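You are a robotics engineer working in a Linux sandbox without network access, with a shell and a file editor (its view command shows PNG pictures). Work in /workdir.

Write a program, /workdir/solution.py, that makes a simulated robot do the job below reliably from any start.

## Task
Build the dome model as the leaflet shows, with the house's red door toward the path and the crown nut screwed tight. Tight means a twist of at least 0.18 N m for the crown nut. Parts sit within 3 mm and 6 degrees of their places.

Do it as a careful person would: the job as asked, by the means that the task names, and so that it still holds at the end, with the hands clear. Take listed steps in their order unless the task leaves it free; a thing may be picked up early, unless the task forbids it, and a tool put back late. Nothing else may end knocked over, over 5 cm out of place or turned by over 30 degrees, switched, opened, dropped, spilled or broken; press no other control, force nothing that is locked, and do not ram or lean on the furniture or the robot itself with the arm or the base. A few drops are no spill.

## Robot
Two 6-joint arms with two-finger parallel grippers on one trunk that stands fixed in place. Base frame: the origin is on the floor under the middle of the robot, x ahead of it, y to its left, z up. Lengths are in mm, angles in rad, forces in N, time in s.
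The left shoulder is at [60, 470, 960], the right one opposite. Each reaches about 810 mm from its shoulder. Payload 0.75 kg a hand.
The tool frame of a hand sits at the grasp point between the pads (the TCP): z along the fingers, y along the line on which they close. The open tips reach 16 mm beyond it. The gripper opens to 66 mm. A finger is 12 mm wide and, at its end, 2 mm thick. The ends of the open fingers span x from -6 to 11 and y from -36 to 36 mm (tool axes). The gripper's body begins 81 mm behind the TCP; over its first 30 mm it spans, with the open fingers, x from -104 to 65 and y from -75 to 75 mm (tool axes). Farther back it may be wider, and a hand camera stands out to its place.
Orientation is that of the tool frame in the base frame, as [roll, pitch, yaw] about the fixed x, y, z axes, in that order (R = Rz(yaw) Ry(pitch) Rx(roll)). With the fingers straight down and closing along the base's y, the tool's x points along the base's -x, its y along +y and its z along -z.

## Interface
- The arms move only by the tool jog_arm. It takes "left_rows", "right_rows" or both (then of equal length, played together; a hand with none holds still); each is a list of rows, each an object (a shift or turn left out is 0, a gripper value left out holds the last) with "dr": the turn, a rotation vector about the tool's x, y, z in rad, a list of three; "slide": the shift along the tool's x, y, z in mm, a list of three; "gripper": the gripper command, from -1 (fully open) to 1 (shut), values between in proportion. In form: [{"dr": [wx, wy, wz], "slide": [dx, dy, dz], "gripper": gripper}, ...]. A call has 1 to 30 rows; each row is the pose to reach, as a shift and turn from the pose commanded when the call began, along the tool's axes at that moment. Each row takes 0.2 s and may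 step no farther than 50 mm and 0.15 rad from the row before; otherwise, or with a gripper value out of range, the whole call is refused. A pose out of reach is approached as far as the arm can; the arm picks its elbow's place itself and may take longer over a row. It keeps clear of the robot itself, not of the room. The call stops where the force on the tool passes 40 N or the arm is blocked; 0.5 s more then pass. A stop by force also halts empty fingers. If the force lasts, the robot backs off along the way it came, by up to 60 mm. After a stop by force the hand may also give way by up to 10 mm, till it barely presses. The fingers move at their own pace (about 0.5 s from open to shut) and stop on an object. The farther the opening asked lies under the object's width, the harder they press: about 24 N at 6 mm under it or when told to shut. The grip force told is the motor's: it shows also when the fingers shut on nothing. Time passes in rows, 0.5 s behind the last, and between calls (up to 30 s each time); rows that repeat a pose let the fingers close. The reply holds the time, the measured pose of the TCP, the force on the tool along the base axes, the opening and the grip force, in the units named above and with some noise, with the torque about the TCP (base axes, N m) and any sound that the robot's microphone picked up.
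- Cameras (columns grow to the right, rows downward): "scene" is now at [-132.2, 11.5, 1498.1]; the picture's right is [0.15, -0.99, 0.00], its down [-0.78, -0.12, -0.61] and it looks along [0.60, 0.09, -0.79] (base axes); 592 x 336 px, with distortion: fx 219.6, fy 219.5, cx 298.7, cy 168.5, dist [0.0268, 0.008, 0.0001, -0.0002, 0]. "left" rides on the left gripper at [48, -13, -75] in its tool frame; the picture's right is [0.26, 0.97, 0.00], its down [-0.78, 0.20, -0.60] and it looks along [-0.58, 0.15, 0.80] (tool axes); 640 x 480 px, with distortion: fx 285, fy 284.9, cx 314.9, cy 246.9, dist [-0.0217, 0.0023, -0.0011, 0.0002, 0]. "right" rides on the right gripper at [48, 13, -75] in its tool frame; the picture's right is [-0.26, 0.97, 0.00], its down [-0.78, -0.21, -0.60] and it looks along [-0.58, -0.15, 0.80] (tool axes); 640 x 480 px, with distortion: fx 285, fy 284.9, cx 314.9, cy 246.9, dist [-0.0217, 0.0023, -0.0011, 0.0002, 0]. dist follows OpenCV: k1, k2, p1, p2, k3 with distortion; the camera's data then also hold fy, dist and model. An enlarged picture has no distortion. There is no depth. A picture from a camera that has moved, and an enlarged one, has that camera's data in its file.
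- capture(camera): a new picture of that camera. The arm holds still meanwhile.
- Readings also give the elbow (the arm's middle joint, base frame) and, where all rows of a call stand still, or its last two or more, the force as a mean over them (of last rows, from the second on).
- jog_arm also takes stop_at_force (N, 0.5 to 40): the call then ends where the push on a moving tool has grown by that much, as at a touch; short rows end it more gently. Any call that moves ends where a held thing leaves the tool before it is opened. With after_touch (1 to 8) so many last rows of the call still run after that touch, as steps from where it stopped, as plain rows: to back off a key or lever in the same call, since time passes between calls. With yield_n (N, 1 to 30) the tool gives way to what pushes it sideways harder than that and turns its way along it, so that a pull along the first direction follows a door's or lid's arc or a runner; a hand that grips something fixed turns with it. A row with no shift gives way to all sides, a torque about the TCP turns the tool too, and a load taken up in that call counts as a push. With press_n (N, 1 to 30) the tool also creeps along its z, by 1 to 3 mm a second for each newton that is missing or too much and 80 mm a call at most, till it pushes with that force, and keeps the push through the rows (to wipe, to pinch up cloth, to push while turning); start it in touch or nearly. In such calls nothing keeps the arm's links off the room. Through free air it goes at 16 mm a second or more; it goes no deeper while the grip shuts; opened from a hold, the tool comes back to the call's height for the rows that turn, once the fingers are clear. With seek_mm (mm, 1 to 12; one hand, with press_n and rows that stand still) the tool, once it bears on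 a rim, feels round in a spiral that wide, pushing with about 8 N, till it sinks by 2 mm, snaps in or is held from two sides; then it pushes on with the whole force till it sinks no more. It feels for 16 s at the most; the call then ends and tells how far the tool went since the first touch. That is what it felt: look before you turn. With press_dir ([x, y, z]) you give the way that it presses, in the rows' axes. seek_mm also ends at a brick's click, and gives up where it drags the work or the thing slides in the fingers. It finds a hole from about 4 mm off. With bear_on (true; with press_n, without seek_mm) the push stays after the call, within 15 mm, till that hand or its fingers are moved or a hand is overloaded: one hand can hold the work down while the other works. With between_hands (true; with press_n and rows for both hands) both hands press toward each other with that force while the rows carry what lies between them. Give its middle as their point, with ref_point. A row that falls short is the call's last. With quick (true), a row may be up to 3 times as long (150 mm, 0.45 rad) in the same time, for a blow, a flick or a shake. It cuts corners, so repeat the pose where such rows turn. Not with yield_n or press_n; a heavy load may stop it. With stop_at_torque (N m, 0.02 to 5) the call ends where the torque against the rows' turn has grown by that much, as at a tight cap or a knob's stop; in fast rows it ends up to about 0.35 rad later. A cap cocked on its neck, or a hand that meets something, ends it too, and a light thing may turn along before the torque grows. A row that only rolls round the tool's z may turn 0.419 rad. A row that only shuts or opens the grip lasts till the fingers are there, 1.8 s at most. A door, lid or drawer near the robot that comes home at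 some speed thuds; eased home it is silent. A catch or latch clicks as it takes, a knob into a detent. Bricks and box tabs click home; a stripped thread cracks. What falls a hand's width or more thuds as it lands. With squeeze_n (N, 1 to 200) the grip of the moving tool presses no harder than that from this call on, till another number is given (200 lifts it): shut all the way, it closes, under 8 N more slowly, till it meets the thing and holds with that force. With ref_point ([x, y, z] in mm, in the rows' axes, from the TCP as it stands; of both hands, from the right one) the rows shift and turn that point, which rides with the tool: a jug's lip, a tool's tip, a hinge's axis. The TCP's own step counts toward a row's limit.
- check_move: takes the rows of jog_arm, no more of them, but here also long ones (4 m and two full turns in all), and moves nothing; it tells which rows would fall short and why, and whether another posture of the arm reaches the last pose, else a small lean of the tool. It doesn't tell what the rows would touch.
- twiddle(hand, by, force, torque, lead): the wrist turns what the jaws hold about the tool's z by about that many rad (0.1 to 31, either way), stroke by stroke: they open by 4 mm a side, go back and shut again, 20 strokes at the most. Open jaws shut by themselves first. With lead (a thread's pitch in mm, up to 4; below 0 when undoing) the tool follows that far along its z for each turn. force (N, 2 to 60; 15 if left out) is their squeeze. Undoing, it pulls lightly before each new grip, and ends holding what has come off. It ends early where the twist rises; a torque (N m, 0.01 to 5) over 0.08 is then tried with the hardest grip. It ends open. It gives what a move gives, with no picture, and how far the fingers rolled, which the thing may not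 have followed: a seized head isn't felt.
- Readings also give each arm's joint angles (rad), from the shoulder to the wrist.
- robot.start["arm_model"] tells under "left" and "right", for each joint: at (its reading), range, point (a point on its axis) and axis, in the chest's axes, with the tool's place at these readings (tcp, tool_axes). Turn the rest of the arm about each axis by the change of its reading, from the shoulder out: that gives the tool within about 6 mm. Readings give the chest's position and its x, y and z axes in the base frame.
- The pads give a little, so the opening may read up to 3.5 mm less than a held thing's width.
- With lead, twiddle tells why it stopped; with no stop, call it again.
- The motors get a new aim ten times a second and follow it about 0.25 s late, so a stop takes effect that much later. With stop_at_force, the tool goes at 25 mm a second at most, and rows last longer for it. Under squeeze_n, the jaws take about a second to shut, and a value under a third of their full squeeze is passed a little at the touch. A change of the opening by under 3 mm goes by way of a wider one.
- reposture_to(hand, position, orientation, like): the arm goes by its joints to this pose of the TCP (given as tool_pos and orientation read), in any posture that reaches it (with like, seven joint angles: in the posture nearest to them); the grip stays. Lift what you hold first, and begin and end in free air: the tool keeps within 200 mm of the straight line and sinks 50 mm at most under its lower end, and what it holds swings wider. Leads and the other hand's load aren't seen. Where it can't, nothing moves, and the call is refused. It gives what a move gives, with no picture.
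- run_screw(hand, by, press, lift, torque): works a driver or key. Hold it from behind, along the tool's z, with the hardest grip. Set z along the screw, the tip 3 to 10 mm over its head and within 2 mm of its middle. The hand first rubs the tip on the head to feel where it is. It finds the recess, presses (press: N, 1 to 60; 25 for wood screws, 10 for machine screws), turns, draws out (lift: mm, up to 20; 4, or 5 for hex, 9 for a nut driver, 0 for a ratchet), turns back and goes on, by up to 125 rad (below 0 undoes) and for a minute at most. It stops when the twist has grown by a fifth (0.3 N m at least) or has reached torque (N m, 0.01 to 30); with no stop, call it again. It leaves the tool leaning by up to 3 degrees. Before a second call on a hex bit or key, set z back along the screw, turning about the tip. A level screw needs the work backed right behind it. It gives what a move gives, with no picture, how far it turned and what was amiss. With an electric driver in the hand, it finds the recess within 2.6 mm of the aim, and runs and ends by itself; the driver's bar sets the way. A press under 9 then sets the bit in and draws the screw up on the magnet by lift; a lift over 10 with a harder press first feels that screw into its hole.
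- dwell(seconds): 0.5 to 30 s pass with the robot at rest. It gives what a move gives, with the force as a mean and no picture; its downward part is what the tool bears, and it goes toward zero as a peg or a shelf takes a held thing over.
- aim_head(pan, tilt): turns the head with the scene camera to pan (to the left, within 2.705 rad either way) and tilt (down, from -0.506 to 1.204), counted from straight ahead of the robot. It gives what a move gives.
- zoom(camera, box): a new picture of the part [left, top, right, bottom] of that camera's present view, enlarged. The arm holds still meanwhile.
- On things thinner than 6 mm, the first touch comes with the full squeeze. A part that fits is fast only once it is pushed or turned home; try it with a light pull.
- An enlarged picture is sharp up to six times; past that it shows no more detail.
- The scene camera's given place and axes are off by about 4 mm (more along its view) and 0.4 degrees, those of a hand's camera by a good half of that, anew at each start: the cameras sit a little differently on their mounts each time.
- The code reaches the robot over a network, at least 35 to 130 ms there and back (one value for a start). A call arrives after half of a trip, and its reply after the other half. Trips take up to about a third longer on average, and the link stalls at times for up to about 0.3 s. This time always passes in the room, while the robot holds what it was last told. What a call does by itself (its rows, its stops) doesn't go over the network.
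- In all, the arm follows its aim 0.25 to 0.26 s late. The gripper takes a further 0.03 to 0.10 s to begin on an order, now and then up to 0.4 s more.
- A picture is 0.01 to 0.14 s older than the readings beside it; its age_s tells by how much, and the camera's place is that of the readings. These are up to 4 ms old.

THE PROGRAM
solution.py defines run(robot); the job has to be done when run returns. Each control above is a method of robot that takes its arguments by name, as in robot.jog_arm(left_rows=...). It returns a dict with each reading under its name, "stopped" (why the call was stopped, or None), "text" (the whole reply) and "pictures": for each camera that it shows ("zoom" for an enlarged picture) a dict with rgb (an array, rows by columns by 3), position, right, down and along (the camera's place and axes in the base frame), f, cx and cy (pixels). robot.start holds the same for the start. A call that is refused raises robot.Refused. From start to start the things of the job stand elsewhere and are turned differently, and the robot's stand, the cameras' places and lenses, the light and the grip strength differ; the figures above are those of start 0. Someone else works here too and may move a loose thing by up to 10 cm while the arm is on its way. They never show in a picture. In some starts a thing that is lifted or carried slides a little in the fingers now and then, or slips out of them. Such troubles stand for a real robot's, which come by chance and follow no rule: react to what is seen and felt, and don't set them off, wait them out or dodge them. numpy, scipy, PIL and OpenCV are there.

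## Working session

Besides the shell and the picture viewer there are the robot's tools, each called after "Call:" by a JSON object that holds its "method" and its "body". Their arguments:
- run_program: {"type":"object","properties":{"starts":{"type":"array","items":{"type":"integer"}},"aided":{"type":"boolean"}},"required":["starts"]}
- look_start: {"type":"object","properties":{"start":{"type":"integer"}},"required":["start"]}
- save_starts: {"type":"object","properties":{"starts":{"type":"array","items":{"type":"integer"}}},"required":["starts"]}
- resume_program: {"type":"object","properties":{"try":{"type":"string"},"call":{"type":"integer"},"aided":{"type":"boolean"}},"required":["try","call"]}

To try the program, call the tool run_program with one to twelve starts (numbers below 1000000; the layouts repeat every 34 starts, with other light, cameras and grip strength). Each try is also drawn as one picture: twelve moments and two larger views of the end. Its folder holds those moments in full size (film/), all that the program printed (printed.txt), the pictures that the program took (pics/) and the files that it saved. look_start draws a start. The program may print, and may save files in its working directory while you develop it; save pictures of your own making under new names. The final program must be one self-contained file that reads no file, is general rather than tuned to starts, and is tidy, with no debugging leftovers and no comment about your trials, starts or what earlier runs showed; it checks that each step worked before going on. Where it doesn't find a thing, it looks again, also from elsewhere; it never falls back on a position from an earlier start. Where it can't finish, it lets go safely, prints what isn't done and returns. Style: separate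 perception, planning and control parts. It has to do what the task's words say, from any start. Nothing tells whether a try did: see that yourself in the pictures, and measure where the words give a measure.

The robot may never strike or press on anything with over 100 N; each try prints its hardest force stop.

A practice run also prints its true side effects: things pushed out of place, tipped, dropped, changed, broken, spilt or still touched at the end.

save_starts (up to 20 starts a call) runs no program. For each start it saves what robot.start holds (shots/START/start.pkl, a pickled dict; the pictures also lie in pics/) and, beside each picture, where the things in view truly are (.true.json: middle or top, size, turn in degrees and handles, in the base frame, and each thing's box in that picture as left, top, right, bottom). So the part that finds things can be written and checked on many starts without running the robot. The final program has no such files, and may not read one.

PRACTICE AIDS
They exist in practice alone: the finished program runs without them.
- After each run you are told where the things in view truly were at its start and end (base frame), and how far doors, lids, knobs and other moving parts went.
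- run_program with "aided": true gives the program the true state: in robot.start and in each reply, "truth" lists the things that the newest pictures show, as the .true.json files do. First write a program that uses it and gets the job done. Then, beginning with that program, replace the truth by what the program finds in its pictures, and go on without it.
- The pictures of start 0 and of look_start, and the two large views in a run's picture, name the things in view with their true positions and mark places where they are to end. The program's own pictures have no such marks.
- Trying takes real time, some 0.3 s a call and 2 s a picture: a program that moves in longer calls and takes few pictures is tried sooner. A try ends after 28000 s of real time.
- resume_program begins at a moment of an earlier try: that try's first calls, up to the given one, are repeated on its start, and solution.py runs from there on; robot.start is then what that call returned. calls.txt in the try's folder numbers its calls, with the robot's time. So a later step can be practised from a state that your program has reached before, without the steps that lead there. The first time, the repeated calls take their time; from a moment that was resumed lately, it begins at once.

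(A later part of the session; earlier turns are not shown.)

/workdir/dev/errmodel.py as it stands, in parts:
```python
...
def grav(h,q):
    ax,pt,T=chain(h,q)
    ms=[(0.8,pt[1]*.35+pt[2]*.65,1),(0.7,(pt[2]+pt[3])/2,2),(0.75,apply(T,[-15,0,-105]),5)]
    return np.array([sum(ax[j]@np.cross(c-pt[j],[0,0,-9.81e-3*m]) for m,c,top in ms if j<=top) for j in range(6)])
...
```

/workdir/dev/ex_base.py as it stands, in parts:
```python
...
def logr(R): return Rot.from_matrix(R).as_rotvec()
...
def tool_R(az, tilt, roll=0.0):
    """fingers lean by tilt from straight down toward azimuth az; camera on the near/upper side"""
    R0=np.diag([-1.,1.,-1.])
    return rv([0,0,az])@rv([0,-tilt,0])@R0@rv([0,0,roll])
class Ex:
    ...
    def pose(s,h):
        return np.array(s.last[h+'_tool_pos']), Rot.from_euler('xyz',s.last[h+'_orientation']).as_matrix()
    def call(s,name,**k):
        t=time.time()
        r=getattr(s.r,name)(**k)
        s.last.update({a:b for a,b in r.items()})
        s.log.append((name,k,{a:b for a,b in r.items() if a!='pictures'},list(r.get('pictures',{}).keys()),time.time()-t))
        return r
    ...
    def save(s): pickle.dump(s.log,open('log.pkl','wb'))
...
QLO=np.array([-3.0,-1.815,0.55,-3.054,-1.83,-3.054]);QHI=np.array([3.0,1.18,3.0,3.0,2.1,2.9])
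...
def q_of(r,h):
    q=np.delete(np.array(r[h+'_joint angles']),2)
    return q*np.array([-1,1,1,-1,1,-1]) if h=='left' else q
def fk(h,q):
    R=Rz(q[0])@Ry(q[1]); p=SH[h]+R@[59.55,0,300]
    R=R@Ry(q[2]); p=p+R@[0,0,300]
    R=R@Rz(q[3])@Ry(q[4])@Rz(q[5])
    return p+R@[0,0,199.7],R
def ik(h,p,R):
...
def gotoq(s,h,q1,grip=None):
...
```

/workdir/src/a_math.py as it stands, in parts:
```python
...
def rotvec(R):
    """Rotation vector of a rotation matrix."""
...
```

```bash
cd /workdir/dev; cat > fine2.py <<'E'
from lib import *
import ex_base as X
from errmodel import grav
X.QLO[:]=-9;X.QHI[:]=9
D=pickle.load(open('/workdir/runs/009_start8/D.pkl','rb'))
np.set_printoptions(precision=1,linewidth=220)
q0=X.ik('right',np.array([530,-30,930.]),X.tool_R(0.6,0.6))
for j in range(3):
    S=[d for d in D if d[0] in(f'up{j}',f'dn{j}')]
    qc=np.array([d[2] for d in S])-q0; qi=np.array([X.ik(d[1],d[3],d[4]) for d in S])-q0
    print('j',j);print(' c',' '.join(f'{v:5.1f}' for v in qc[:,j]*1e3))
    for k in range(3): print(f'm{k}',' '.join(f'{v:5.1f}' for v in qi[:,k]*1e3))
U=[d for d in D if d[0]=='U'];Dn=[d for d in D if d[0]=='D']
for u,d in zip(U,Dn):
    a=X.ik(u[1],u[3],u[4])-u[2]; b=X.ik(d[1],d[3],d[4])-d[2]
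    print(u[1][0],u[2],'sag',(a+b)/2*1e3,'half',(b-a)/2*1e3,'g',grav(u[1],u[2]))
E
python3 fine2.py
```

```text
j 0
 c   0.0   0.5   1.0   1.5   2.0   2.5   3.0   3.5   4.0   4.5   5.0   5.5   6.0   6.5   7.0   7.5   8.0   7.0   6.0   5.0   4.0   3.0   2.0   1.0  -0.0  -1.0  -2.0  -3.0  -4.0  -5.0  -6.0  -6.5  -7.0  -7.5  -8.0  -8.5  -9.0  -9.5 -10.0 -10.5 -11.0 -11.5 -12.0
m0  -2.0  -1.6  -1.6  -1.4  -1.3   0.9   0.2   0.2   1.4   2.5   2.6   3.1   3.3   3.3   3.3   3.5   3.5   3.6   3.9   3.9   3.4   3.4   3.3   1.8   1.1   0.8  -0.5  -0.6  -0.2  -0.5  -2.5  -3.3  -3.5  -4.2  -4.7  -5.8  -6.5  -7.0  -7.1  -8.9  -9.0  -9.0  -9.6
m1   9.0   9.9  10.0  10.3  10.6  11.4  11.7  12.3  12.3  12.7  13.0  12.0  13.9  13.9  14.0  14.0  14.1  14.0  14.6  14.6  14.5  13.9  13.7  14.9  13.6  13.8  13.6  13.9  15.6  15.6  16.5  16.5  16.5  16.8  17.3  16.7  17.1  17.1  17.5  17.2  17.0  17.1  17.5
m2   9.9   8.7   8.8   7.9   7.3   6.8   5.8   4.7   5.8   4.8   4.3   6.8   4.0   4.2   4.3   4.3   4.5   5.4   4.3   4.3   3.7   6.0   6.7   4.0   7.8   7.3   8.2   7.7   2.8   2.0   0.8   0.8   0.8   0.6  -0.6   0.4   0.1   0.0  -0.3   4.3   5.0   5.2   8.2
j 1
 c   0.0   0.5   1.0   1.5   2.0   2.5   3.0   3.5   4.0   4.5   5.0   5.5   6.0   6.5   7.0   7.5   8.0   5.0   2.0  -1.0  -4.0  -7.0 -10.0 -13.0 -16.0 -19.0 -22.0 -25.0 -28.0 -31.0 -34.0 -34.5 -35.0 -35.5 -36.0 -36.5 -37.0 -37.5 -38.0 -38.5 -39.0 -39.5 -40.0
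m0  -1.4  -1.2  -1.2  -1.1  -1.1  -1.5  -1.0  -1.3  -1.3  -1.4  -1.3  -0.7  -0.7  -0.7  -0.7  -0.8  -0.6  -0.2  -1.4  -1.0  -0.7  -0.7  -1.1  -0.7  -0.8  -0.3  -0.5  -0.5  -0.3  -1.5  -0.9  -1.0  -1.1  -1.0  -1.4  -1.4  -0.9  -0.9  -1.7  -1.7  -1.9  -1.3  -1.6
m1   9.2   9.0   9.1   9.5  11.1  11.6  14.0  14.5  15.1  19.6  19.9  19.2  19.2  18.9  19.1  20.3  19.5  20.3  20.0  20.2  20.6  20.9  19.4  19.8  19.8  18.8  18.4  17.8  18.8  18.6  15.9  15.4  15.4  13.1  12.9  12.7  11.7  10.9  11.1  10.8   9.1   8.8   2.8
m2  15.4  16.1  16.3  15.9  12.6  12.4   8.8  10.4   9.3   3.9   3.4   5.3   5.3   5.6   6.0   3.3   5.8   6.2   6.5   5.4   4.2   3.3   5.6   4.1   4.4   1.7  -1.2  -0.7  -6.8  -8.2  -6.2  -6.0  -6.9  -6.2  -7.0  -7.6  -6.2  -5.6  -7.5  -8.2  -6.4  -7.0  -5.5
j 2
 c   0.0   0.5   1.0   1.5   2.0   2.5   3.0   3.5   4.0   4.5   5.0   5.5   6.0   6.5   7.0   7.5   8.0   5.0   2.0  -1.0  -4.0  -7.0 -10.0 -13.0 -16.0 -19.0 -22.0 -25.0 -28.0 -31.0 -34.0 -34.5 -35.0 -35.5 -36.0 -36.5 -37.0 -37.5 -38.0 -38.5 -39.0 -39.5 -40.0
m0  -1.3  -0.7  -1.1  -1.1  -0.4  -0.3  -1.8  -1.5  -0.4  -0.4  -0.4  -0.4  -0.6  -0.4  -0.6  -0.4  -0.5  -0.7  -0.6  -0.9  -0.9  -1.1  -1.2  -1.5  -0.7  -1.6  -1.6  -1.0  -1.1  -1.0  -1.0  -1.0  -1.5  -1.7  -1.4  -1.5  -1.4  -1.3  -1.3  -1.4  -1.4  -1.4  -1.4
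m1  17.0  19.2  21.0  21.1  22.5  22.4  21.3  21.3  22.8  21.8  21.3  21.4  21.8  22.1  22.3  22.5  22.7  22.8  21.5  22.1  22.6  22.7  23.1  23.2  24.2  22.8  23.2  23.1  23.3  23.8  22.4  22.8  24.6  22.8  23.3  23.5  23.8  23.5  23.6  23.4  23.4  23.4  23.3
m2 -10.1 -12.0 -11.9 -11.5 -10.7  -9.8  -2.5   3.3   3.3   7.9   9.1   9.3   8.6   8.0   7.3   6.9   6.2   4.8   0.0  -1.1  -7.3 -10.9 -11.3 -11.5 -24.2 -20.7 -21.6 -21.4 -22.2 -22.6 -23.4 -24.9 -32.5 -31.0 -34.8 -35.7 -36.3 -34.6 -34.4 -33.7 -33.7 -33.7 -33.9
r [-0.2  0.2  1.7  0.8  1.3  2. ] sag [ 1.7 23.   7.4  0.7 -4.4 -4. ] half [-0.5  7.5 18.1  5.8 -1.3 -5.9] g [ 0.   5.3  3.1 -0.4 -0.1 -0. ]
r [ 0.8  0.3  1.5 -0.6  1.6  2.8] sag [ -4.3  25.8   2.9   4.2 -10.6  -0.9] half [ 1.4 13.9  2.4  2.7  5.9 -1.6] g [ 0.   5.8  2.8  0.4 -0.3  0. ]
r [ 0.2  0.3  1.4  0.7  1.3 -0.6] sag [-4.4 26.9  3.4  1.4  2.8 -3.6] half [ 2.6 13.6  4.7  0.7  3.8  2.2] g [ 0.   6.1  3.5 -0.4  0.2  0. ]
r [ 0.4  0.2  1.6  0.2  0.8 -1.3] sag [ 1.5 23.1  8.8  0.8 -4.8  1.7] half [3.4 8.3 7.5 2.8 0.8 2.4] g [ 0.   5.8  3.5 -0.2  0.4 -0. ]
r [ 0.1 -0.2  1.9 -0.3  0.9 -0.3] sag [ 4.3 16.7 16.4  0.4 -7.6  5.7] half [ 4.1 10.7  2.8  2.8  5.9  2.1] g [ 0.   3.8  3.6  0.1  0.4 -0. ]
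r [ 0.5  0.4  1.3  0.1  1.3 -0.1] sag [-3.5 23.   8.7  1.2 -1.9 -2.9] half [ 1.1 13.1  4.2  3.4  6.9  4.5] g [ 0.   6.6  3.5 -0.1  0.2  0. ]
r [ 0.5 -0.4  2.3 -0.9  1.2 -0.5] sag [ 2.1 16.6  7.3  8.1 -5.6  8.6] half [-1.4  9.4  5.4  3.4 -0.1 -1.7] g [ 0.   1.9  3.3  0.4  0.  -0.1]
r [ 0.8  0.3  1.3  0.   1.3 -2.4] sag [-1.4 26.1  1.5  0.9  2.2 -1.1] half [ 1.1 11.6  9.6  3.   0.4 -0.1] g [ 0.   6.3  3.3 -0.1  0.1 -0. ]
r [ 0.8  0.3  1.4 -0.2  1.1  1.4] sag [-0.7 17.7 15.3  4.  -8.   1.6] half [ 0.8 14.1  5.2  3.3  5.1  1.7] g [0.  6.3 3.4 0.2 0.2 0. ]
r [ 0.2 -0.2  2.1 -0.7  1.2 -2.5] sag [ 1.9 17.1 12.9  3.  -7.2  9.6] half [4.1 9.5 7.6 3.6 3.  4.5] g [ 0.   3.1  3.   0.4 -0.1  0.1]
r [-0.1 -0.2  2.1 -0.1  0.7  2.6] sag [-1.2 15.4 13.9  3.9 -5.8 -1.8] half [ 2.6  6.6  7.8  6.7  2.9 -1.4] g [0.  3.2 3.4 0.1 0.3 0. ]
r [ 0.4  0.4  1.2 -0.2  1.1  1.9] sag [ 1.7 29.  -1.5  2.   5.7  4.4] half [ 1.8 14.9  3.2  5.   6.1  0.4] g [0.  6.7 3.5 0.3 0.3 0.1]
r [ 0.1  0.1  1.6  0.1  1.4 -0.1] sag [ 1.  18.6 14.9  1.8 -8.7  0.8] half [ 4.1 11.1  5.9  1.9  5.6  1.4] g [ 0.   4.9  3.4 -0.1  0.1  0. ]
r [-0.4  0.5  1.3  1.   1.4  0.5] sag [ 3.3 26.3  7.5 -4.1 -7.3 -2. ] half [ 0.8 13.9  8.2  2.4  0.8  2.1] g [ 0.   7.2  3.2 -0.5 -0.1  0.1]
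l [-0.  -0.3  2.   0.4  1.2 -2.5] sag [  4.9   9.9 -13.4  -5.7  14.7  10.3] half [-1.2 10.8  3.1  4.4  9.4 -3.2] g [ 0.   2.5  3.3 -0.3  0.1 -0. ]
l [0.1 0.2 1.6 0.  0.9 2.1] sag [ 3.  15.1 -8.7 -4.9 18.4  7.2] half [ 0.4 10.8  9.1  8.   5.3 -4.4] g [0.  5.5 3.4 0.1 0.2 0. ]
l [ 0.3 -0.2  2.1 -0.7  1.4 -0.5] sag [ -2.4   2.9  -6.3   4.9  10.  -13.3] half [ 0.9  6.7 10.2  3.8  2.7  2.2] g [ 0.   2.8  3.1  0.4 -0.1 -0. ]
l [-0.   0.3  1.5 -0.9  1.2 -0.7] sag [ -0.1  20.1  -8.4   5.6   8.3 -11.4] half [ 2.6 11.1 14.4  2.7  2.9  6.9] g [ 0.   6.1  3.4  0.4  0.1 -0.1]
l [-0.6  0.1  1.6  0.2  1.3 -2.1] sag [ 1.6 12.6 -7.4 -0.8 14.6  3.6] half [ 2.2 10.8  9.9  0.5  4.7  2.4] g [ 0.   4.8  3.3 -0.2  0.1 -0. ]
l [-0.5  0.5  1.3 -0.1  0.8  0.4] sag [ -2.7  22.2 -15.6   3.   21.   -2.3] half [-0.7 17.5  3.5  5.   7.   0.7] g [0.  7.3 3.7 0.1 0.5 0. ]
l [-0.3  0.1  1.9  0.1  0.4  0.6] sag [-1.8 11.  -0.8  4.1 14.3 -0.5] half [ 1.6  7.1 11.5  1.   3.7 -0.1] g [0.  5.2 3.6 0.  0.6 0. ]
l [-0.6  0.4  1.3  0.8  1.  -3. ] sag [  0.2  25.6 -21.3 -12.5  15.5  15.6] half [ 3.2 13.7 11.5  3.7  0.4  2.2] g [ 0.   6.9  3.4 -0.5  0.1 -0.1]
l [-0.1 -0.   1.9  0.4  1.1  0.4] sag [ 2.9  8.4 -9.9 -8.  16.7 12.5] half [ 1.2 11.5 10.3  3.7 -0.4  0.5] g [ 0.   4.3  3.3 -0.2  0.2  0. ]
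l [-0.9 -0.   1.9  0.3  1.2 -0.4] sag [-1.6  6.1  0.3 -0.2 12.1  2.3] half [0.4 9.6 5.3 2.4 7.3 3.6] g [ 0.   4.3  3.3 -0.2  0.1  0. ]
l [ 0.3  0.   1.6 -0.2  1.3  2.7] sag [-1.9 14.6 -9.4  0.7 13.3 -5.2] half [ 5.2 11.6  7.2  2.2  4.   5.7] g [0.  4.6 3.2 0.2 0.  0. ]
l [-0.3  0.6  1.1  0.9  1.6 -0.5] sag [ 0.8 21.3 -8.5 -4.4  5.8 12.7] half [-0.3 19.4 -0.5  3.4  9.5  4.1] g [ 0.   7.3  3.2 -0.6 -0.   0.1]
l [-0.7  0.7  1.   0.7  1.3 -3. ] sag [ -0.6  23.7 -10.7  -3.6   7.4   8.8] half [ 2.2 17.3  0.8  3.6  6.   5.6] g [ 0.   7.7  3.3 -0.5  0.  -0.1]
l [ 0.1 -0.1  1.8  0.   1.2 -0. ] sag [ -3.   12.9 -12.7  -0.7  18.3  -1.5] half [ 1.3  7.3 12.9  3.8 -0.1  0.9] g [ 0.   4.3  3.4 -0.   0.2  0. ]
```

```bash
cd /workdir/dev; cat >> fine2.py <<'E'
print()
S=[d for d in D if d[0] in('up2','dn2')]
p0,R0=X.fk('right',q0)
for d in S:
    pc,Rc=X.fk('right',d[2])
    print(f'{(d[2]-q0)[2]*1e3:6.1f}',pc-p0,d[3]-p0,rotvec(d[4]@R0.T)*1e3,(d[7]-q0)*1e3,d[5])
E
python3 fine2.py | tail -43
```

```text
   0.0 [0. 0. 0.] [ 0.9  0.9 -7.2] [-1.8 10.9 -3.3] [ -0.6  17.6 -13.9   6.1   5.5   1.2] [ 0.1 -0.3  2.2]
   0.5 [-0.1 -0.1 -0.2] [ 0.7  0.3 -8.4] [-7.3 13.1 -5.5] [ -0.6  19.6 -11.9   5.1   8.5   1.2] [-2.7 -3.3  1.6]
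   1.0 [-0.2 -0.2 -0.4] [ 0.6  0.3 -9.6] [-8.5 14.8 -3.5] [ -0.6  20.6 -11.9   5.1   8.5   1.2] [-2.6 -2.2  1.2]
   1.5 [-0.2 -0.2 -0.6] [ 0.6  0.3 -9.8] [-8.5 14.8 -3.5] [ -0.6  20.6 -11.9   5.1   8.5   1.2] [-2.6 -1.9  1. ]
   2.0 [-0.3 -0.3 -0.8] [  0.2  -0.2 -11.2] [-12.2  17.1  -5.7] [-0.6 20.6 -7.9  3.1  8.5  1.2] [1.9 1.3 2.1]
   2.5 [-0.4 -0.4 -1. ] [  0.1  -0.2 -11.4] [-12.2  17.1  -5.7] [-0.6 22.6 -7.9  3.1  8.5  1.2] [1.9 1.6 2. ]
   3.0 [-0.5 -0.5 -1.2] [ -0.4  -1.1 -13.3] [-13.2  20.   -3.2] [-0.6 22.6 -2.9  3.1  5.5  1.2] [2.5 2.4 1.5]
   3.5 [-0.6 -0.6 -1.4] [ -0.6  -1.5 -15. ] [-13.8  19.6  -4.6] [-0.6 22.6  0.1  1.1  1.5  4.2] [3.3 2.1 0.7]
   4.0 [-0.6 -0.6 -1.6] [ -1.   -1.4 -16. ] [-15.7  20.8  -6.3] [-0.6 22.6  6.1  1.1 -0.5  4.2] [3.2 3.  0.7]
   4.5 [-0.7 -0.7 -1.8] [ -1.3  -1.7 -16.8] [-15.7  20.8  -6.3] [-0.6 22.6  7.1  1.1 -1.5  4.2] [2.8 3.6 3. ]
   5.0 [-0.8 -0.8 -2. ] [ -1.4  -1.8 -16.9] [-15.7  20.8  -6.3] [-0.6 22.6  7.1  1.1 -1.5  4.2] [3.  3.5 0.5]
   5.5 [-0.9 -0.9 -2.2] [ -1.4  -1.8 -17. ] [-15.7  20.8  -6.3] [-0.6 22.6  7.1  1.1 -1.5  4.2] [1.2 0.7 0.7]
   6.0 [-0.9 -0.9 -2.4] [ -2.6  -1.9 -17.8] [-21.2  25.5   2.6] [-0.6 22.6  7.1  6.1  3.5 -5.8] [-4.1 -4.9 -0.9]
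   6.5 [-1.  -1.  -2.6] [ -2.6  -1.8 -17.8] [-21.2  25.5   2.6] [-0.6 22.6  7.1  8.1  3.5 -5.8] [-3.6 -4.5 -0.4]
   7.0 [-1.1 -1.1 -2.8] [ -2.5  -1.8 -17.7] [-21.2  25.5   2.6] [-0.6 22.6  7.1  8.1  3.5 -5.8] [-1.8 -4.5 -0.2]
   7.5 [-1.2 -1.2 -3. ] [ -2.6  -1.6 -17.7] [-21.2  25.5   3.6] [-0.6 22.6  6.1  8.1  3.5 -7.8] [-5.2 -4.9 -0.4]
   8.0 [-1.3 -1.3 -3.2] [ -2.5  -1.6 -17.6] [-21.2  25.5   3.6] [-0.6 22.6  6.1  8.1  3.5 -7.8] [-3.7 -4.5 -0.1]
   5.0 [-0.8 -0.8 -2. ] [ -2.5  -1.7 -17.3] [-21.7  26.3   3.6] [-0.6 22.6  4.1  8.1  6.5 -9.8] [-6.1 -5.6 -0.9]
   2.0 [-0.3 -0.3 -0.8] [ -2.2  -1.  -14.9] [-17.8  25.4   2.4] [-0.6 22.6 -2.9 12.1 10.5 -9.8] [-2.5 -1.5  0.4]
  -1.0 [0.2 0.2 0.4] [ -2.2  -0.7 -14.9] [-16.4  26.3   3.5] [-0.6 22.6 -2.9 12.1 10.5 -9.8] [-4.6 -3.6 -0.6]
  -4.0 [0.6 0.6 1.6] [ -1.6  -0.2 -13.1] [-15.3  24.7   3.5] [ -0.6  22.6  -9.9  13.1  13.5 -11.8] [-5.4 -6.3 -1.1]
  -7.0 [1.1 1.1 2.8] [ -0.1   1.6 -10.8] [-5.8 16.6  4.7] [ -0.6  22.6 -11.9  13.1   3.5 -12.8] [3.9 4.2 2. ]
 -10.0 [1.6 1.6 4.1] [  0.    1.6 -10.9] [-5.8 16.6  4.7] [ -0.6  22.6 -11.9  13.1   3.5 -12.8] [0.9 0.4 0.9]
 -13.0 [2.  2.  5.3] [ -0.2   1.4 -11.1] [-6.9 18.3  5.7] [ -0.6  22.6 -11.9  13.1   5.5 -11.8] [-3.8 -4.3 -0.5]
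 -16.0 [2.5 2.5 6.5] [ 0.6  2.2 -7.7] [-7.2 15.7  4.6] [ -0.6  22.6 -23.9  13.1  15.5 -12.8] [-7.1 -5.9 -1. ]
 -19.0 [2.9 2.9 7.7] [ 2.6  2.9 -6.4] [ 4.2  6.5 -1.6] [ -0.6  22.6 -21.9   8.1   1.5  -0.8] [0.8 0.8 1.2]
 -22.0 [3.4 3.4 9. ] [ 2.8  2.8 -6.4] [ 4.2  6.5 -3.6] [ -0.6  22.6 -21.9   6.1   1.5   1.2] [-2.6 -3.6 -0.3]
 -25.0 [ 3.8  3.8 10.2] [ 2.5  2.5 -6.6] [ 1.7  7.2 -4.7] [ -0.6  22.6 -21.9   6.1   3.5   1.2] [-3.5 -4.5 -1.1]
 -28.0 [ 4.3  4.3 11.4] [ 2.2  2.2 -6.8] [ 0.   9.7 -4.7] [ -0.6  22.6 -21.9   6.1   6.5   1.2] [-3.3 -3.2 -1.1]
 -31.0 [ 4.7  4.7 12.7] [ 2.6  3.8 -6.2] [4.6 4.4 2.9] [ -0.6  22.6 -21.9  12.1  -0.5  -7.8] [ 2.1  2.6 -0.2]
 -34.0 [ 5.2  5.2 13.9] [ 2.5  3.7 -5.2] [3.9 3.9 4.3] [ -0.6  22.6 -25.9  12.1   1.5  -9.8] [-4.6 -4.3 -1.7]
 -34.5 [ 5.2  5.2 14.1] [ 2.6  3.8 -5. ] [3.9 3.9 4.3] [ -0.6  22.6 -25.9  12.1   1.5  -9.8] [-4.4 -4.3 -1.7]
 -35.0 [ 5.3  5.3 14.3] [ 3.3  4.3 -3.6] [5.9 4.  3.4] [ -0.6  22.6 -28.9  12.1   5.5  -9.8] [-4.5 -6.1 -2.4]
 -35.5 [ 5.4  5.4 14.5] [ 3.4  4.2 -2.8] [7.  2.3 3.5] [ -0.6  24.6 -32.9  12.1   6.5 -11.8] [-5.3 -4.7 -1.3]
 -36.0 [ 5.5  5.5 14.7] [ 3.5  4.5 -2. ] [7.  2.3 3.5] [ -0.6  24.6 -35.9  13.1  10.5 -11.8] [-5.  -5.3 -0.6]
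 -36.5 [ 5.5  5.5 14.9] [ 3.6  4.5 -1.8] [7.  2.3 3.5] [ -0.6  24.6 -35.9  13.1  10.5 -11.8] [-5.1 -4.9 -0.7]
 -37.0 [ 5.6  5.6 15.1] [ 3.6  4.6 -1.8] [7.  2.3 3.5] [ -0.6  24.6 -35.9  13.1  10.5 -11.8] [-0.9 -0.1  0.5]
 -37.5 [ 5.7  5.7 15.4] [ 4.6  5.8 -1. ] [14.  -5.   4.6] [ -0.6  24.6 -35.9  13.1  -3.5 -11.8] [4.1 4.4 1.7]
 -38.0 [ 5.8  5.8 15.6] [ 4.6  5.8 -1.1] [14.  -5.   4.6] [ -0.6  24.6 -34.9  13.1  -3.5 -11.8] [3.9 4.4 1.8]
 -38.5 [ 5.8  5.8 15.8] [ 4.6  5.7 -1.2] [14.  -5.   4.6] [ -0.6  24.6 -34.9  13.1  -3.5 -11.8] [-0.2  0.1 -0.7]
 -39.0 [ 5.9  5.9 16. ] [ 4.6  5.7 -1.2] [14.  -5.   4.6] [ -0.6  24.6 -34.9  13.1  -3.5 -11.8] [-0.8 -0.4  0. ]
 -39.5 [ 6.   6.  16.2] [ 4.6  5.7 -1.2] [14.  -5.   4.6] [ -0.6  24.6 -34.9  13.1  -3.5 -11.8] [-1.2  0.3  0.6]
 -40.0 [ 6.1  6.  16.4] [ 4.6  5.7 -1.1] [14.  -5.   4.6] [ -0.6  24.6 -34.9  13.1  -3.5 -11.8] [-0.6 -0.5  0.1]
```

```bash
cd /workdir; cat dev/ex_base.py > solution.py; cat >> solution.py <<'E'
np.set_printoptions(precision=1,linewidth=200)
def run(robot):
    e=Ex(robot); h='right'; P=np.array([530,-30,930.]); R=tool_R(0.6,0.6); q0=ik(h,P,R)
    def rows(L,tag):
        p0,R0=e.cmd[h]
        r=e.call('jog_arm',**{h+'_rows':[dict(slide=list(R0.T@(p-p0)),dr=list(logr(R0.T@Rr))) for p,Rr in L]}); e.cmd[h]=L[-1]
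        p,Rm=e.pose(h)
        if tag: print(f'{tag:8s}',L[-1][0]-P,p-P,logr(Rm@R.T)*1e3,(q_of(r,h)-q0)*1e3,np.array(r[h+'_contact_force']),r['clock'])
    e.gotoq(h,q0)
    for k in range(6): rows([(P,R)],'zero')
    for k in range(2): rows([(P,R)]*10,'zero10')
    for k in range(5): rows([(P+[0,0,25],R)]*2+[(P+[0,0,12],R),(P,R)],'updown')
    for k in range(5): rows([(P+[0,0,25],R)]*2+[(P+[0,0,12],R),(P,R),(P,R),(P,R)],'updown+')
    for k in range(1,13): rows([(P+[0,0,-0.3*k],R)],'tiny')
    for k in range(1,13): rows([(P+[0,0,-3.6-0.3*k],R)]*4,'tiny4')
    rows([(P+[0,0,25],R)]*2+[(P+[0,0,12],R),(P,R)],'updown')
    for k in range(1,13): rows([(P+[0,0,-2.0*k],R)],'2mm')
    rows([(P+[0,0,25],R)]*2+[(P+[0,0,12],R),(P,R)],'updown')
    for k in range(1,13): rows([(P+[0,0,-2.0*k],R)]*3,'2mm x3')
    e.save()
E
```

```text
(no output)
```

Call:
{"method": "run_program", "body": {"starts": [8]}}

```text
start 8: the program ran to its end; ended at 81 s after 69 calls; force stops 0; side effects: none; picture: runs/010_start8/film.png
truly, at the start (base frame, mm): plywood rib middle [495.0, 500.0, 818.0], turned 180.0 degrees; plywood rib middle [495.0, 463.0, 818.0], turned 180.0 degrees; plywood rib middle [495.0, 426.0, 818.0], turned 180.0 degrees; plywood rib middle [495.0, 389.0, 818.0], turned 180.0 degrees; plywood rib middle [495.0, 352.0, 818.0], turned 180.0 degrees; plywood rib middle [495.0, 315.0, 818.0], turned 180.0 degrees; model tree middle [403.0, 308.0, 770.0], turned -65.0 degrees; model tree middle [311.0, 322.0, 779.0], turned -115.0 degrees; dome mast middle [353.0, 566.0, 816.0], turned 150.0 degrees; model house middle [359.0, -291.0, 756.0], turned 33.0 degrees; house roof middle [333.0, -127.0, 753.0], turned 17.0 degrees; pink hoop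 middle [555.0, -284.0, 746.0], turned 77.0 degrees; crown nut middle [525.0, -104.0, 748.0], turned 13.0 degrees; round turf base middle [420.0, 100.0, 761.0], turned -90.0 degrees; leaflet middle [744.0, 128.0, 873.0], turned -83.0 degrees
truly, at the end (base frame, mm): plywood rib middle [495.0, 500.0, 818.0], turned 180.0 degrees; plywood rib middle [495.0, 463.0, 818.0], turned 180.0 degrees; plywood rib middle [495.0, 426.0, 818.0], turned 180.0 degrees; plywood rib middle [495.0, 389.0, 818.0], turned 180.0 degrees; plywood rib middle [495.0, 352.0, 818.0], turned 180.0 degrees; plywood rib middle [495.0, 315.0, 818.0], turned 180.0 degrees; model tree middle [403.0, 308.0, 770.0], turned -65.0 degrees; model tree middle [311.0, 322.0, 779.0], turned -115.0 degrees; dome mast middle [353.0, 566.0, 816.0], turned 150.0 degrees; model house middle [359.0, -291.0, 756.0], turned 33.0 degrees; house roof middle [333.0, -127.0, 753.0], turned 17.0 degrees; pink hoop middle [555.0, -284.0, 746.0], turned 77.0 degrees; crown nut middle [525.0, -104.0, 748.0], turned 13.0 degrees; round turf base middle [420.0, 100.0, 761.0], turned -90.0 degrees; leaflet middle [744.0, 128.0, 873.0], turned -83.0 degrees; ink bottle middle [820.0, -310.0, 788.0], turned -100.0 degrees
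.6 -4.9  8.1 12.5 -5.8] [2.1 1.8 2.4] 58.9
2mm      [  0.   0. -10.] [-1.3  0.4 -5.3] [-5.7 10.6  3.5] [ 0.4  8.6 -0.9  8.1  5.5 -5.8] [1.3 0.8 2.9] 59.7
2mm      [  0.   0. -12.] [-2.2 -0.3 -8.8] [-7.4 13.1  2.5] [ 0.4  8.6  7.1  6.1 -1.5 -5.8] [1.4 2.  1.6] 60.5
2mm      [  0.   0. -14.] [-1.8  0.  -8.9] [-5.7 10.6  3.5] [ 0.4  8.6  9.1  6.1 -7.5 -2.8] [1.  0.7 2.5] 61.3
2mm      [  0.   0. -16.] [ -2.    0.1 -10.5] [-5.7 10.6  1.5] [  0.4  10.6  13.1   5.1 -10.5  -2.8] [0.9 1.2 2.6] 62.2
2mm      [  0.   0. -18.] [ -2.   -0.1 -13.3] [-6.3 11.5  3.5] [  0.4  13.6  14.1   5.1 -14.5  -0.8] [-1.7 -1.   1.6] 63.0
2mm      [  0.   0. -20.] [ -1.8   0.6 -13.8] [-3.2  9.9  3.6] [  0.4  13.6  16.1   5.1 -21.5  -0.8] [ 0.2 -0.1  3.1] 63.7
2mm      [  0.   0. -22.] [ -1.4   0.5 -16.5] [-4.6  9.   2.5] [  0.4  17.6  20.1   3.1 -26.5   1.2] [0.6 0.3 2.1] 64.5
2mm      [  0.   0. -24.] [ -1.2   0.8 -17.9] [-4.6  9.   2.5] [  0.4  20.6  20.1   3.1 -28.5   1.2] [ 0.2 -0.4  2.5] 65.3
updown   [0. 0. 0.] [-2.2  0.6 -3.5] [-13.2  20.1   1.9] [  2.4  13.6 -23.9  10.1  34.5  -9.8] [4.8 4.1 1.2] 66.7
2mm x3   [ 0.  0. -2.] [-1.8  0.9 -3.5] [-12.3  17.1   0.3] [  2.4  13.6 -21.9   8.1  29.5  -5.8] [3.6 3.5 1.2] 67.9
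2mm x3   [ 0.  0. -4.] [-2.4  0.4 -6.8] [-13.2  20.1   1.9] [  2.4  13.6 -11.9   8.1  20.5  -5.8] [4.4 3.5 0.8] 69.1
2mm x3   [ 0.  0. -6.] [-2.4  0.5 -6.9] [-13.2  20.1   1.9] [  2.4  13.6 -11.9   8.1  20.5  -5.8] [1.1 1.4 1.3] 70.3
2mm x3   [ 0.  0. -8.] [-1.9  1.  -6.7] [-10.5  15.9   2.8] [ 2.4 13.6 -9.9  8.1 15.5 -5.8] [2.4 2.3 2.3] 71.5
2mm x3   [  0.   0. -10.] [-1.7  1.4 -7.8] [-7.4 13.1  2.5] [ 2.4 13.6 -6.9  6.1  6.5 -4.8] [1.8 2.1 1.3] 72.7
2mm x3   [  0.   0. -12.] [ -1.8   1.3 -10. ] [-7.4 13.1  2.5] [ 2.4 13.6  0.1  6.1 -1.5 -4.8] [2.6 2.  2.1] 73.9
2mm x3   [  0.   0. -14.] [ -2.    1.1 -11.4] [-7.4 13.1  4.5] [ 2.4 15.6  6.1  6.1 -5.5 -4.8] [1.9 2.4 2.5] 75.1
2mm x3   [  0.   0. -16.] [ -1.9   1.  -12. ] [-5.1  9.8  2.5] [  2.4  15.6   7.1   3.1 -10.5  -0.8] [1.4 1.2 2. ] 76.3
2mm x3   [  0.   0. -18.] [ -2.1   1.1 -13.7] [-5.1  9.8  2.5] [  2.4  15.6  13.1   3.1 -15.5  -0.8] [0.7 0.8 3.2] 77.5
2mm x3   [  0.   0. -20.] [ -1.9   1.1 -14.6] [-4.6  9.   2.5] [  2.4  15.6  16.1   3.1 -21.5   1.2] [1.7 0.5 2.4] 78.7
2mm x3   [  0.   0. -22.] [ -1.8   1.2 -16.9] [-4.6  9.   2.5] [  2.4  19.6  20.1   1.1 -28.5   2.2] [1.8 1.2 1.8] 79.8
2mm x3   [  0.   0. -24.] [ -1.8   1.4 -18.5] [-4.6  9.   4.5] [  2.4  19.6  25.1   1.1 -33.5   1.2] [0.3 0.2 2.9] 81.0
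```

```bash
cd /workdir; cat $(ls -d runs/* | tail -1)/printed.txt | head -48
```

```text
zero     [0. 0. 0.] [-1.1  0.   2.8] [-11.   15.5   0.4] [ -0.6   5.6 -27.9  12.1  40.5 -11.8] [-4.1 -4.4  0.2] 3.0
zero     [0. 0. 0.] [-1.   0.1  2.7] [-11.   15.5   0.4] [ -0.6   6.6 -27.9  12.1  40.5 -11.8] [-5.3 -3.9  1. ] 3.8
zero     [0. 0. 0.] [-1.   0.1  2.7] [-11.   15.5   0.4] [ -0.6   6.6 -27.9  12.1  40.5 -11.8] [-4.9 -4.1 -1.2] 4.6
zero     [0. 0. 0.] [-1.   0.1  2.6] [-11.   15.5   0.4] [ -0.6   6.6 -27.9  12.1  40.5 -11.8] [-3.7 -4.5  0.1] 5.3
zero     [0. 0. 0.] [-1.   0.1  2.5] [-11.   15.5   0.4] [ -0.6   6.6 -27.9  12.1  40.5 -11.8] [-3.5 -4.9 -0.5] 6.2
zero     [0. 0. 0.] [-0.9  0.1  2.5] [-11.   15.5   0.4] [ -0.6   6.6 -27.9  12.1  40.5 -11.8] [-3.4 -4.3  0.3] 6.9
zero10   [0. 0. 0.] [-0.8  0.2  2.3] [-11.   15.5   0.4] [ -0.6   8.6 -28.9  12.1  40.5 -11.8] [-3.4 -3.8  0.3] 9.5
zero10   [0. 0. 0.] [-0.7  0.3  1.9] [-11.   15.5   0.4] [ -0.6   8.6 -28.9  12.1  40.5 -11.8] [-3.5 -2.1 -0.2] 12.1
updown   [0. 0. 0.] [-0.7  1.2  3.1] [-8.5 14.8  6.5] [ -0.6   8.6 -32.9  15.1  40.5 -18.8] [0.9 0.7 1.5] 13.5
updown   [0. 0. 0.] [1.1 2.4 4.8] [-6.8 12.3  4.5] [ -0.6  13.6 -47.9  15.1  47.5 -18.8] [ 0.6 -0.1  3.2] 14.9
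updown   [0. 0. 0.] [-0.3  1.   1. ] [-12.1  18.4   5.9] [ -0.6  13.6 -37.9  15.1  43.5 -18.8] [3.1 2.8 0.8] 16.3
updown   [0. 0. 0.] [-0.9  0.  -2.6] [-13.2  20.1   1.9] [ -0.6  13.6 -25.9  12.1  34.5 -11.8] [3.9 4.4 0.9] 17.7
updown   [0. 0. 0.] [0.5 2.  2.6] [-7.4 13.1  4.5] [ -0.6  13.6 -39.9  13.1  40.5 -16.8] [1.3 2.6 2.1] 19.1
updown+  [0. 0. 0.] [-0.8  0.1 -3.2] [-14.   19.5   3.3] [ -0.6  13.6 -23.9  12.1  33.5 -12.8] [4.8 4.2 1.2] 20.9
updown+  [0. 0. 0.] [-0.4  0.9 -1.2] [-10.5  15.9   3.8] [ -0.6  13.6 -27.9  12.1  33.5 -12.8] [3.2 2.6 0.7] 22.7
updown+  [0. 0. 0.] [-0.7  0.1 -3.4] [-12.3  17.1   0.3] [ -0.6  13.6 -20.9  10.1  27.5  -7.8] [4.4 3.9 0.8] 24.5
updown+  [0. 0. 0.] [-1.2 -0.4 -4. ] [-13.2  20.1   0.9] [ -0.6  12.6 -18.9  10.1  31.5  -7.8] [4.7 4.5 1.5] 26.3
updown+  [0. 0. 0.] [-1.4  0.  -3.5] [-14.   19.5   3.3] [  0.4  12.6 -20.9  12.1  31.5 -12.8] [4.6 5.2 1.5] 28.1
tiny     [ 0.   0.  -0.3] [-1.4  0.  -3.6] [-14.   19.5   3.3] [  0.4  12.6 -20.9  12.1  31.5 -12.8] [ 0.6  0.3 -0.6] 28.9
tiny     [ 0.   0.  -0.6] [-1.4  0.  -3.6] [-14.   19.5   3.3] [  0.4  12.6 -20.9  12.1  31.5 -12.8] [-0.7 -0.4 -0.8] 29.6
tiny     [ 0.   0.  -0.9] [-1.3 -0.1 -3.8] [-13.2  20.1   2.9] [  0.4  12.6 -18.9  12.1  29.5 -11.8] [4.7 3.8 0.7] 30.4
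tiny     [ 0.   0.  -1.2] [-1.4 -0.2 -3.9] [-13.2  20.1   2.9] [  0.4  12.6 -18.9  10.1  29.5 -11.8] [4.  3.8 0.6] 31.2
tiny     [ 0.   0.  -1.5] [-1.4 -0.2 -4.2] [-13.2  20.1   2.9] [  0.4  12.6 -16.9  10.1  27.5 -11.8] [3.9 4.4 0.9] 32.0
tiny     [ 0.   0.  -1.8] [-1.5 -0.2 -4.2] [-13.3  20.    3.8] [  0.4  12.6 -16.9  10.1  27.5 -11.8] [0.7 0.2 1.4] 32.8
tiny     [ 0.   0.  -2.1] [-1.4 -0.1 -4.2] [-12.9  17.8   4.3] [  0.4  12.6 -16.9  10.1  27.5 -11.8] [0.8 1.1 1. ] 33.6
tiny     [ 0.   0.  -2.4] [-1.4 -0.1 -4.2] [-12.9  17.8   4.3] [  0.4  12.6 -16.9  10.1  27.5 -11.8] [0.9 0.5 1. ] 34.4
tiny     [ 0.   0.  -2.7] [-1.4 -0.1 -4.3] [-12.9  17.8   4.3] [  0.4  12.6 -16.9  10.1  27.5 -11.8] [1.1 0.8 1.1] 35.2
tiny     [ 0.  0. -3.] [-1.3 -0.1 -4.3] [-12.   18.4   2.9] [  0.4  12.6 -16.9  10.1  26.5  -9.8] [-1.3 -0.7  0.1] 36.0
tiny     [ 0.   0.  -3.3] [-1.   0.1 -4.1] [-11.6  16.3   0.4] [  0.4  12.6 -16.9  10.1  24.5  -7.8] [3.9 3.2 1.4] 36.8
tiny     [ 0.   0.  -3.6] [-1.   0.1 -4.2] [-11.6  16.3   0.4] [  0.4  12.6 -16.9   8.1  24.5  -7.8] [ 0.8 -0.3  0.6] 37.6
tiny4    [ 0.   0.  -3.9] [-1.2  0.  -4.9] [-11.7  16.2   2.3] [  0.4  12.6 -13.9   8.1  20.5  -7.8] [2.1 1.9 1.1] 39.0
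tiny4    [ 0.   0.  -4.2] [-1.4  0.  -5.5] [-11.7  16.2   2.3] [  0.4  12.6 -11.9   8.1  19.5  -7.8] [3.  2.2 0.4] 40.4
tiny4    [ 0.   0.  -4.5] [-1.4 -0.1 -5.8] [-11.7  16.2   2.3] [  0.4  12.6 -11.9   8.1  19.5  -7.8] [2.7 2.  1.1] 41.8
tiny4    [ 0.   0.  -4.8] [-1.5 -0.1 -5.9] [-11.7  16.2   2.3] [ 0.4 12.6 -9.9  8.1 19.5 -7.8] [1.7 1.8 0.7] 43.2
tiny4    [ 0.   0.  -5.1] [-1.6 -0.3 -6.3] [-11.7  16.2   2.3] [ 0.4 12.6 -9.9  8.1 19.5 -7.8] [ 0.1 -1.4  0.3] 44.6
tiny4    [ 0.   0.  -5.4] [-1.7 -0.3 -6.7] [-11.7  16.2   2.3] [ 0.4 12.6 -9.9  8.1 17.5 -7.8] [3.6 3.7 2.3] 46.0
tiny4    [ 0.   0.  -5.7] [-1.8 -0.4 -7.2] [-11.7  16.2   2.3] [ 0.4 12.6 -7.9  8.1 15.5 -7.8] [2.7 2.7 1.7] 47.4
tiny4    [ 0.  0. -6.] [-1.8 -0.4 -7.4] [-12.2  18.3   2.8] [ 0.4 12.6 -6.9  8.1 15.5 -7.8] [-0.9 -0.7  0.9] 48.8
tiny4    [ 0.   0.  -6.3] [-1.8 -0.4 -7.5] [-12.2  18.3   2.8] [ 0.4 13.6 -6.9  8.1 15.5 -7.8] [-0.6 -1.  -0.1] 50.1
tiny4    [ 0.   0.  -6.6] [-2.  -0.5 -9. ] [-12.9  17.9   3.3] [ 0.4 13.6 -0.9  8.1 10.5 -7.8] [4.1 3.3 1.5] 51.5
tiny4    [ 0.   0.  -6.9] [-2.1 -0.6 -9.5] [-13.3  18.8   2.4] [ 0.4 12.6  0.1  8.1  8.5 -5.8] [3.2 3.  0.9] 52.9
tiny4    [ 0.   0.  -7.2] [-2.3 -0.6 -9.9] [-13.3  18.8   2.4] [ 0.4 12.6  0.1  8.1  8.5 -5.8] [3.7 3.6 1.5] 54.3
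updown   [0. 0. 0.] [-2.8 -1.9 -5.1] [-17.5  23.2   0.7] [ 0.4  8.6 -9.9 10.1 31.5 -7.8] [6.  6.4 1.4] 55.7
2mm      [ 0.  0. -2.] [-2.5 -1.5 -4.8] [-15.1  21.2   0.3] [ 0.4  8.6 -7.9  8.1 27.5 -5.8] [-0.8  0.2 -0.1] 56.5
2mm      [ 0.  0. -4.] [-2.4 -0.9 -5.3] [-12.2  18.3   1.8] [ 0.4  8.6 -4.9  8.1 20.5 -7.8] [3.  2.9 0.8] 57.3
2mm      [ 0.  0. -6.] [-2.2 -0.6 -5.1] [-11.7  16.2   0.3] [ 0.4  8.6 -4.9  8.1 17.5 -5.8] [ 0.1 -1.1  1. ] 58.1
2mm      [ 0.  0. -8.] [-1.7  0.  -4.7] [-7.4 13.1  1.5] [ 0.4  8.6 -4.9  8.1 12.5 -5.8] [2.1 1.8 2.4] 58.9
2mm      [  0.   0. -10.] [-1.3  0.4 -5.3] [-5.7 10.6  3.5] [ 0.4  8.6 -0.9  8.1  5.5 -5.8] [1.3 0.8 2.9] 59.7
```

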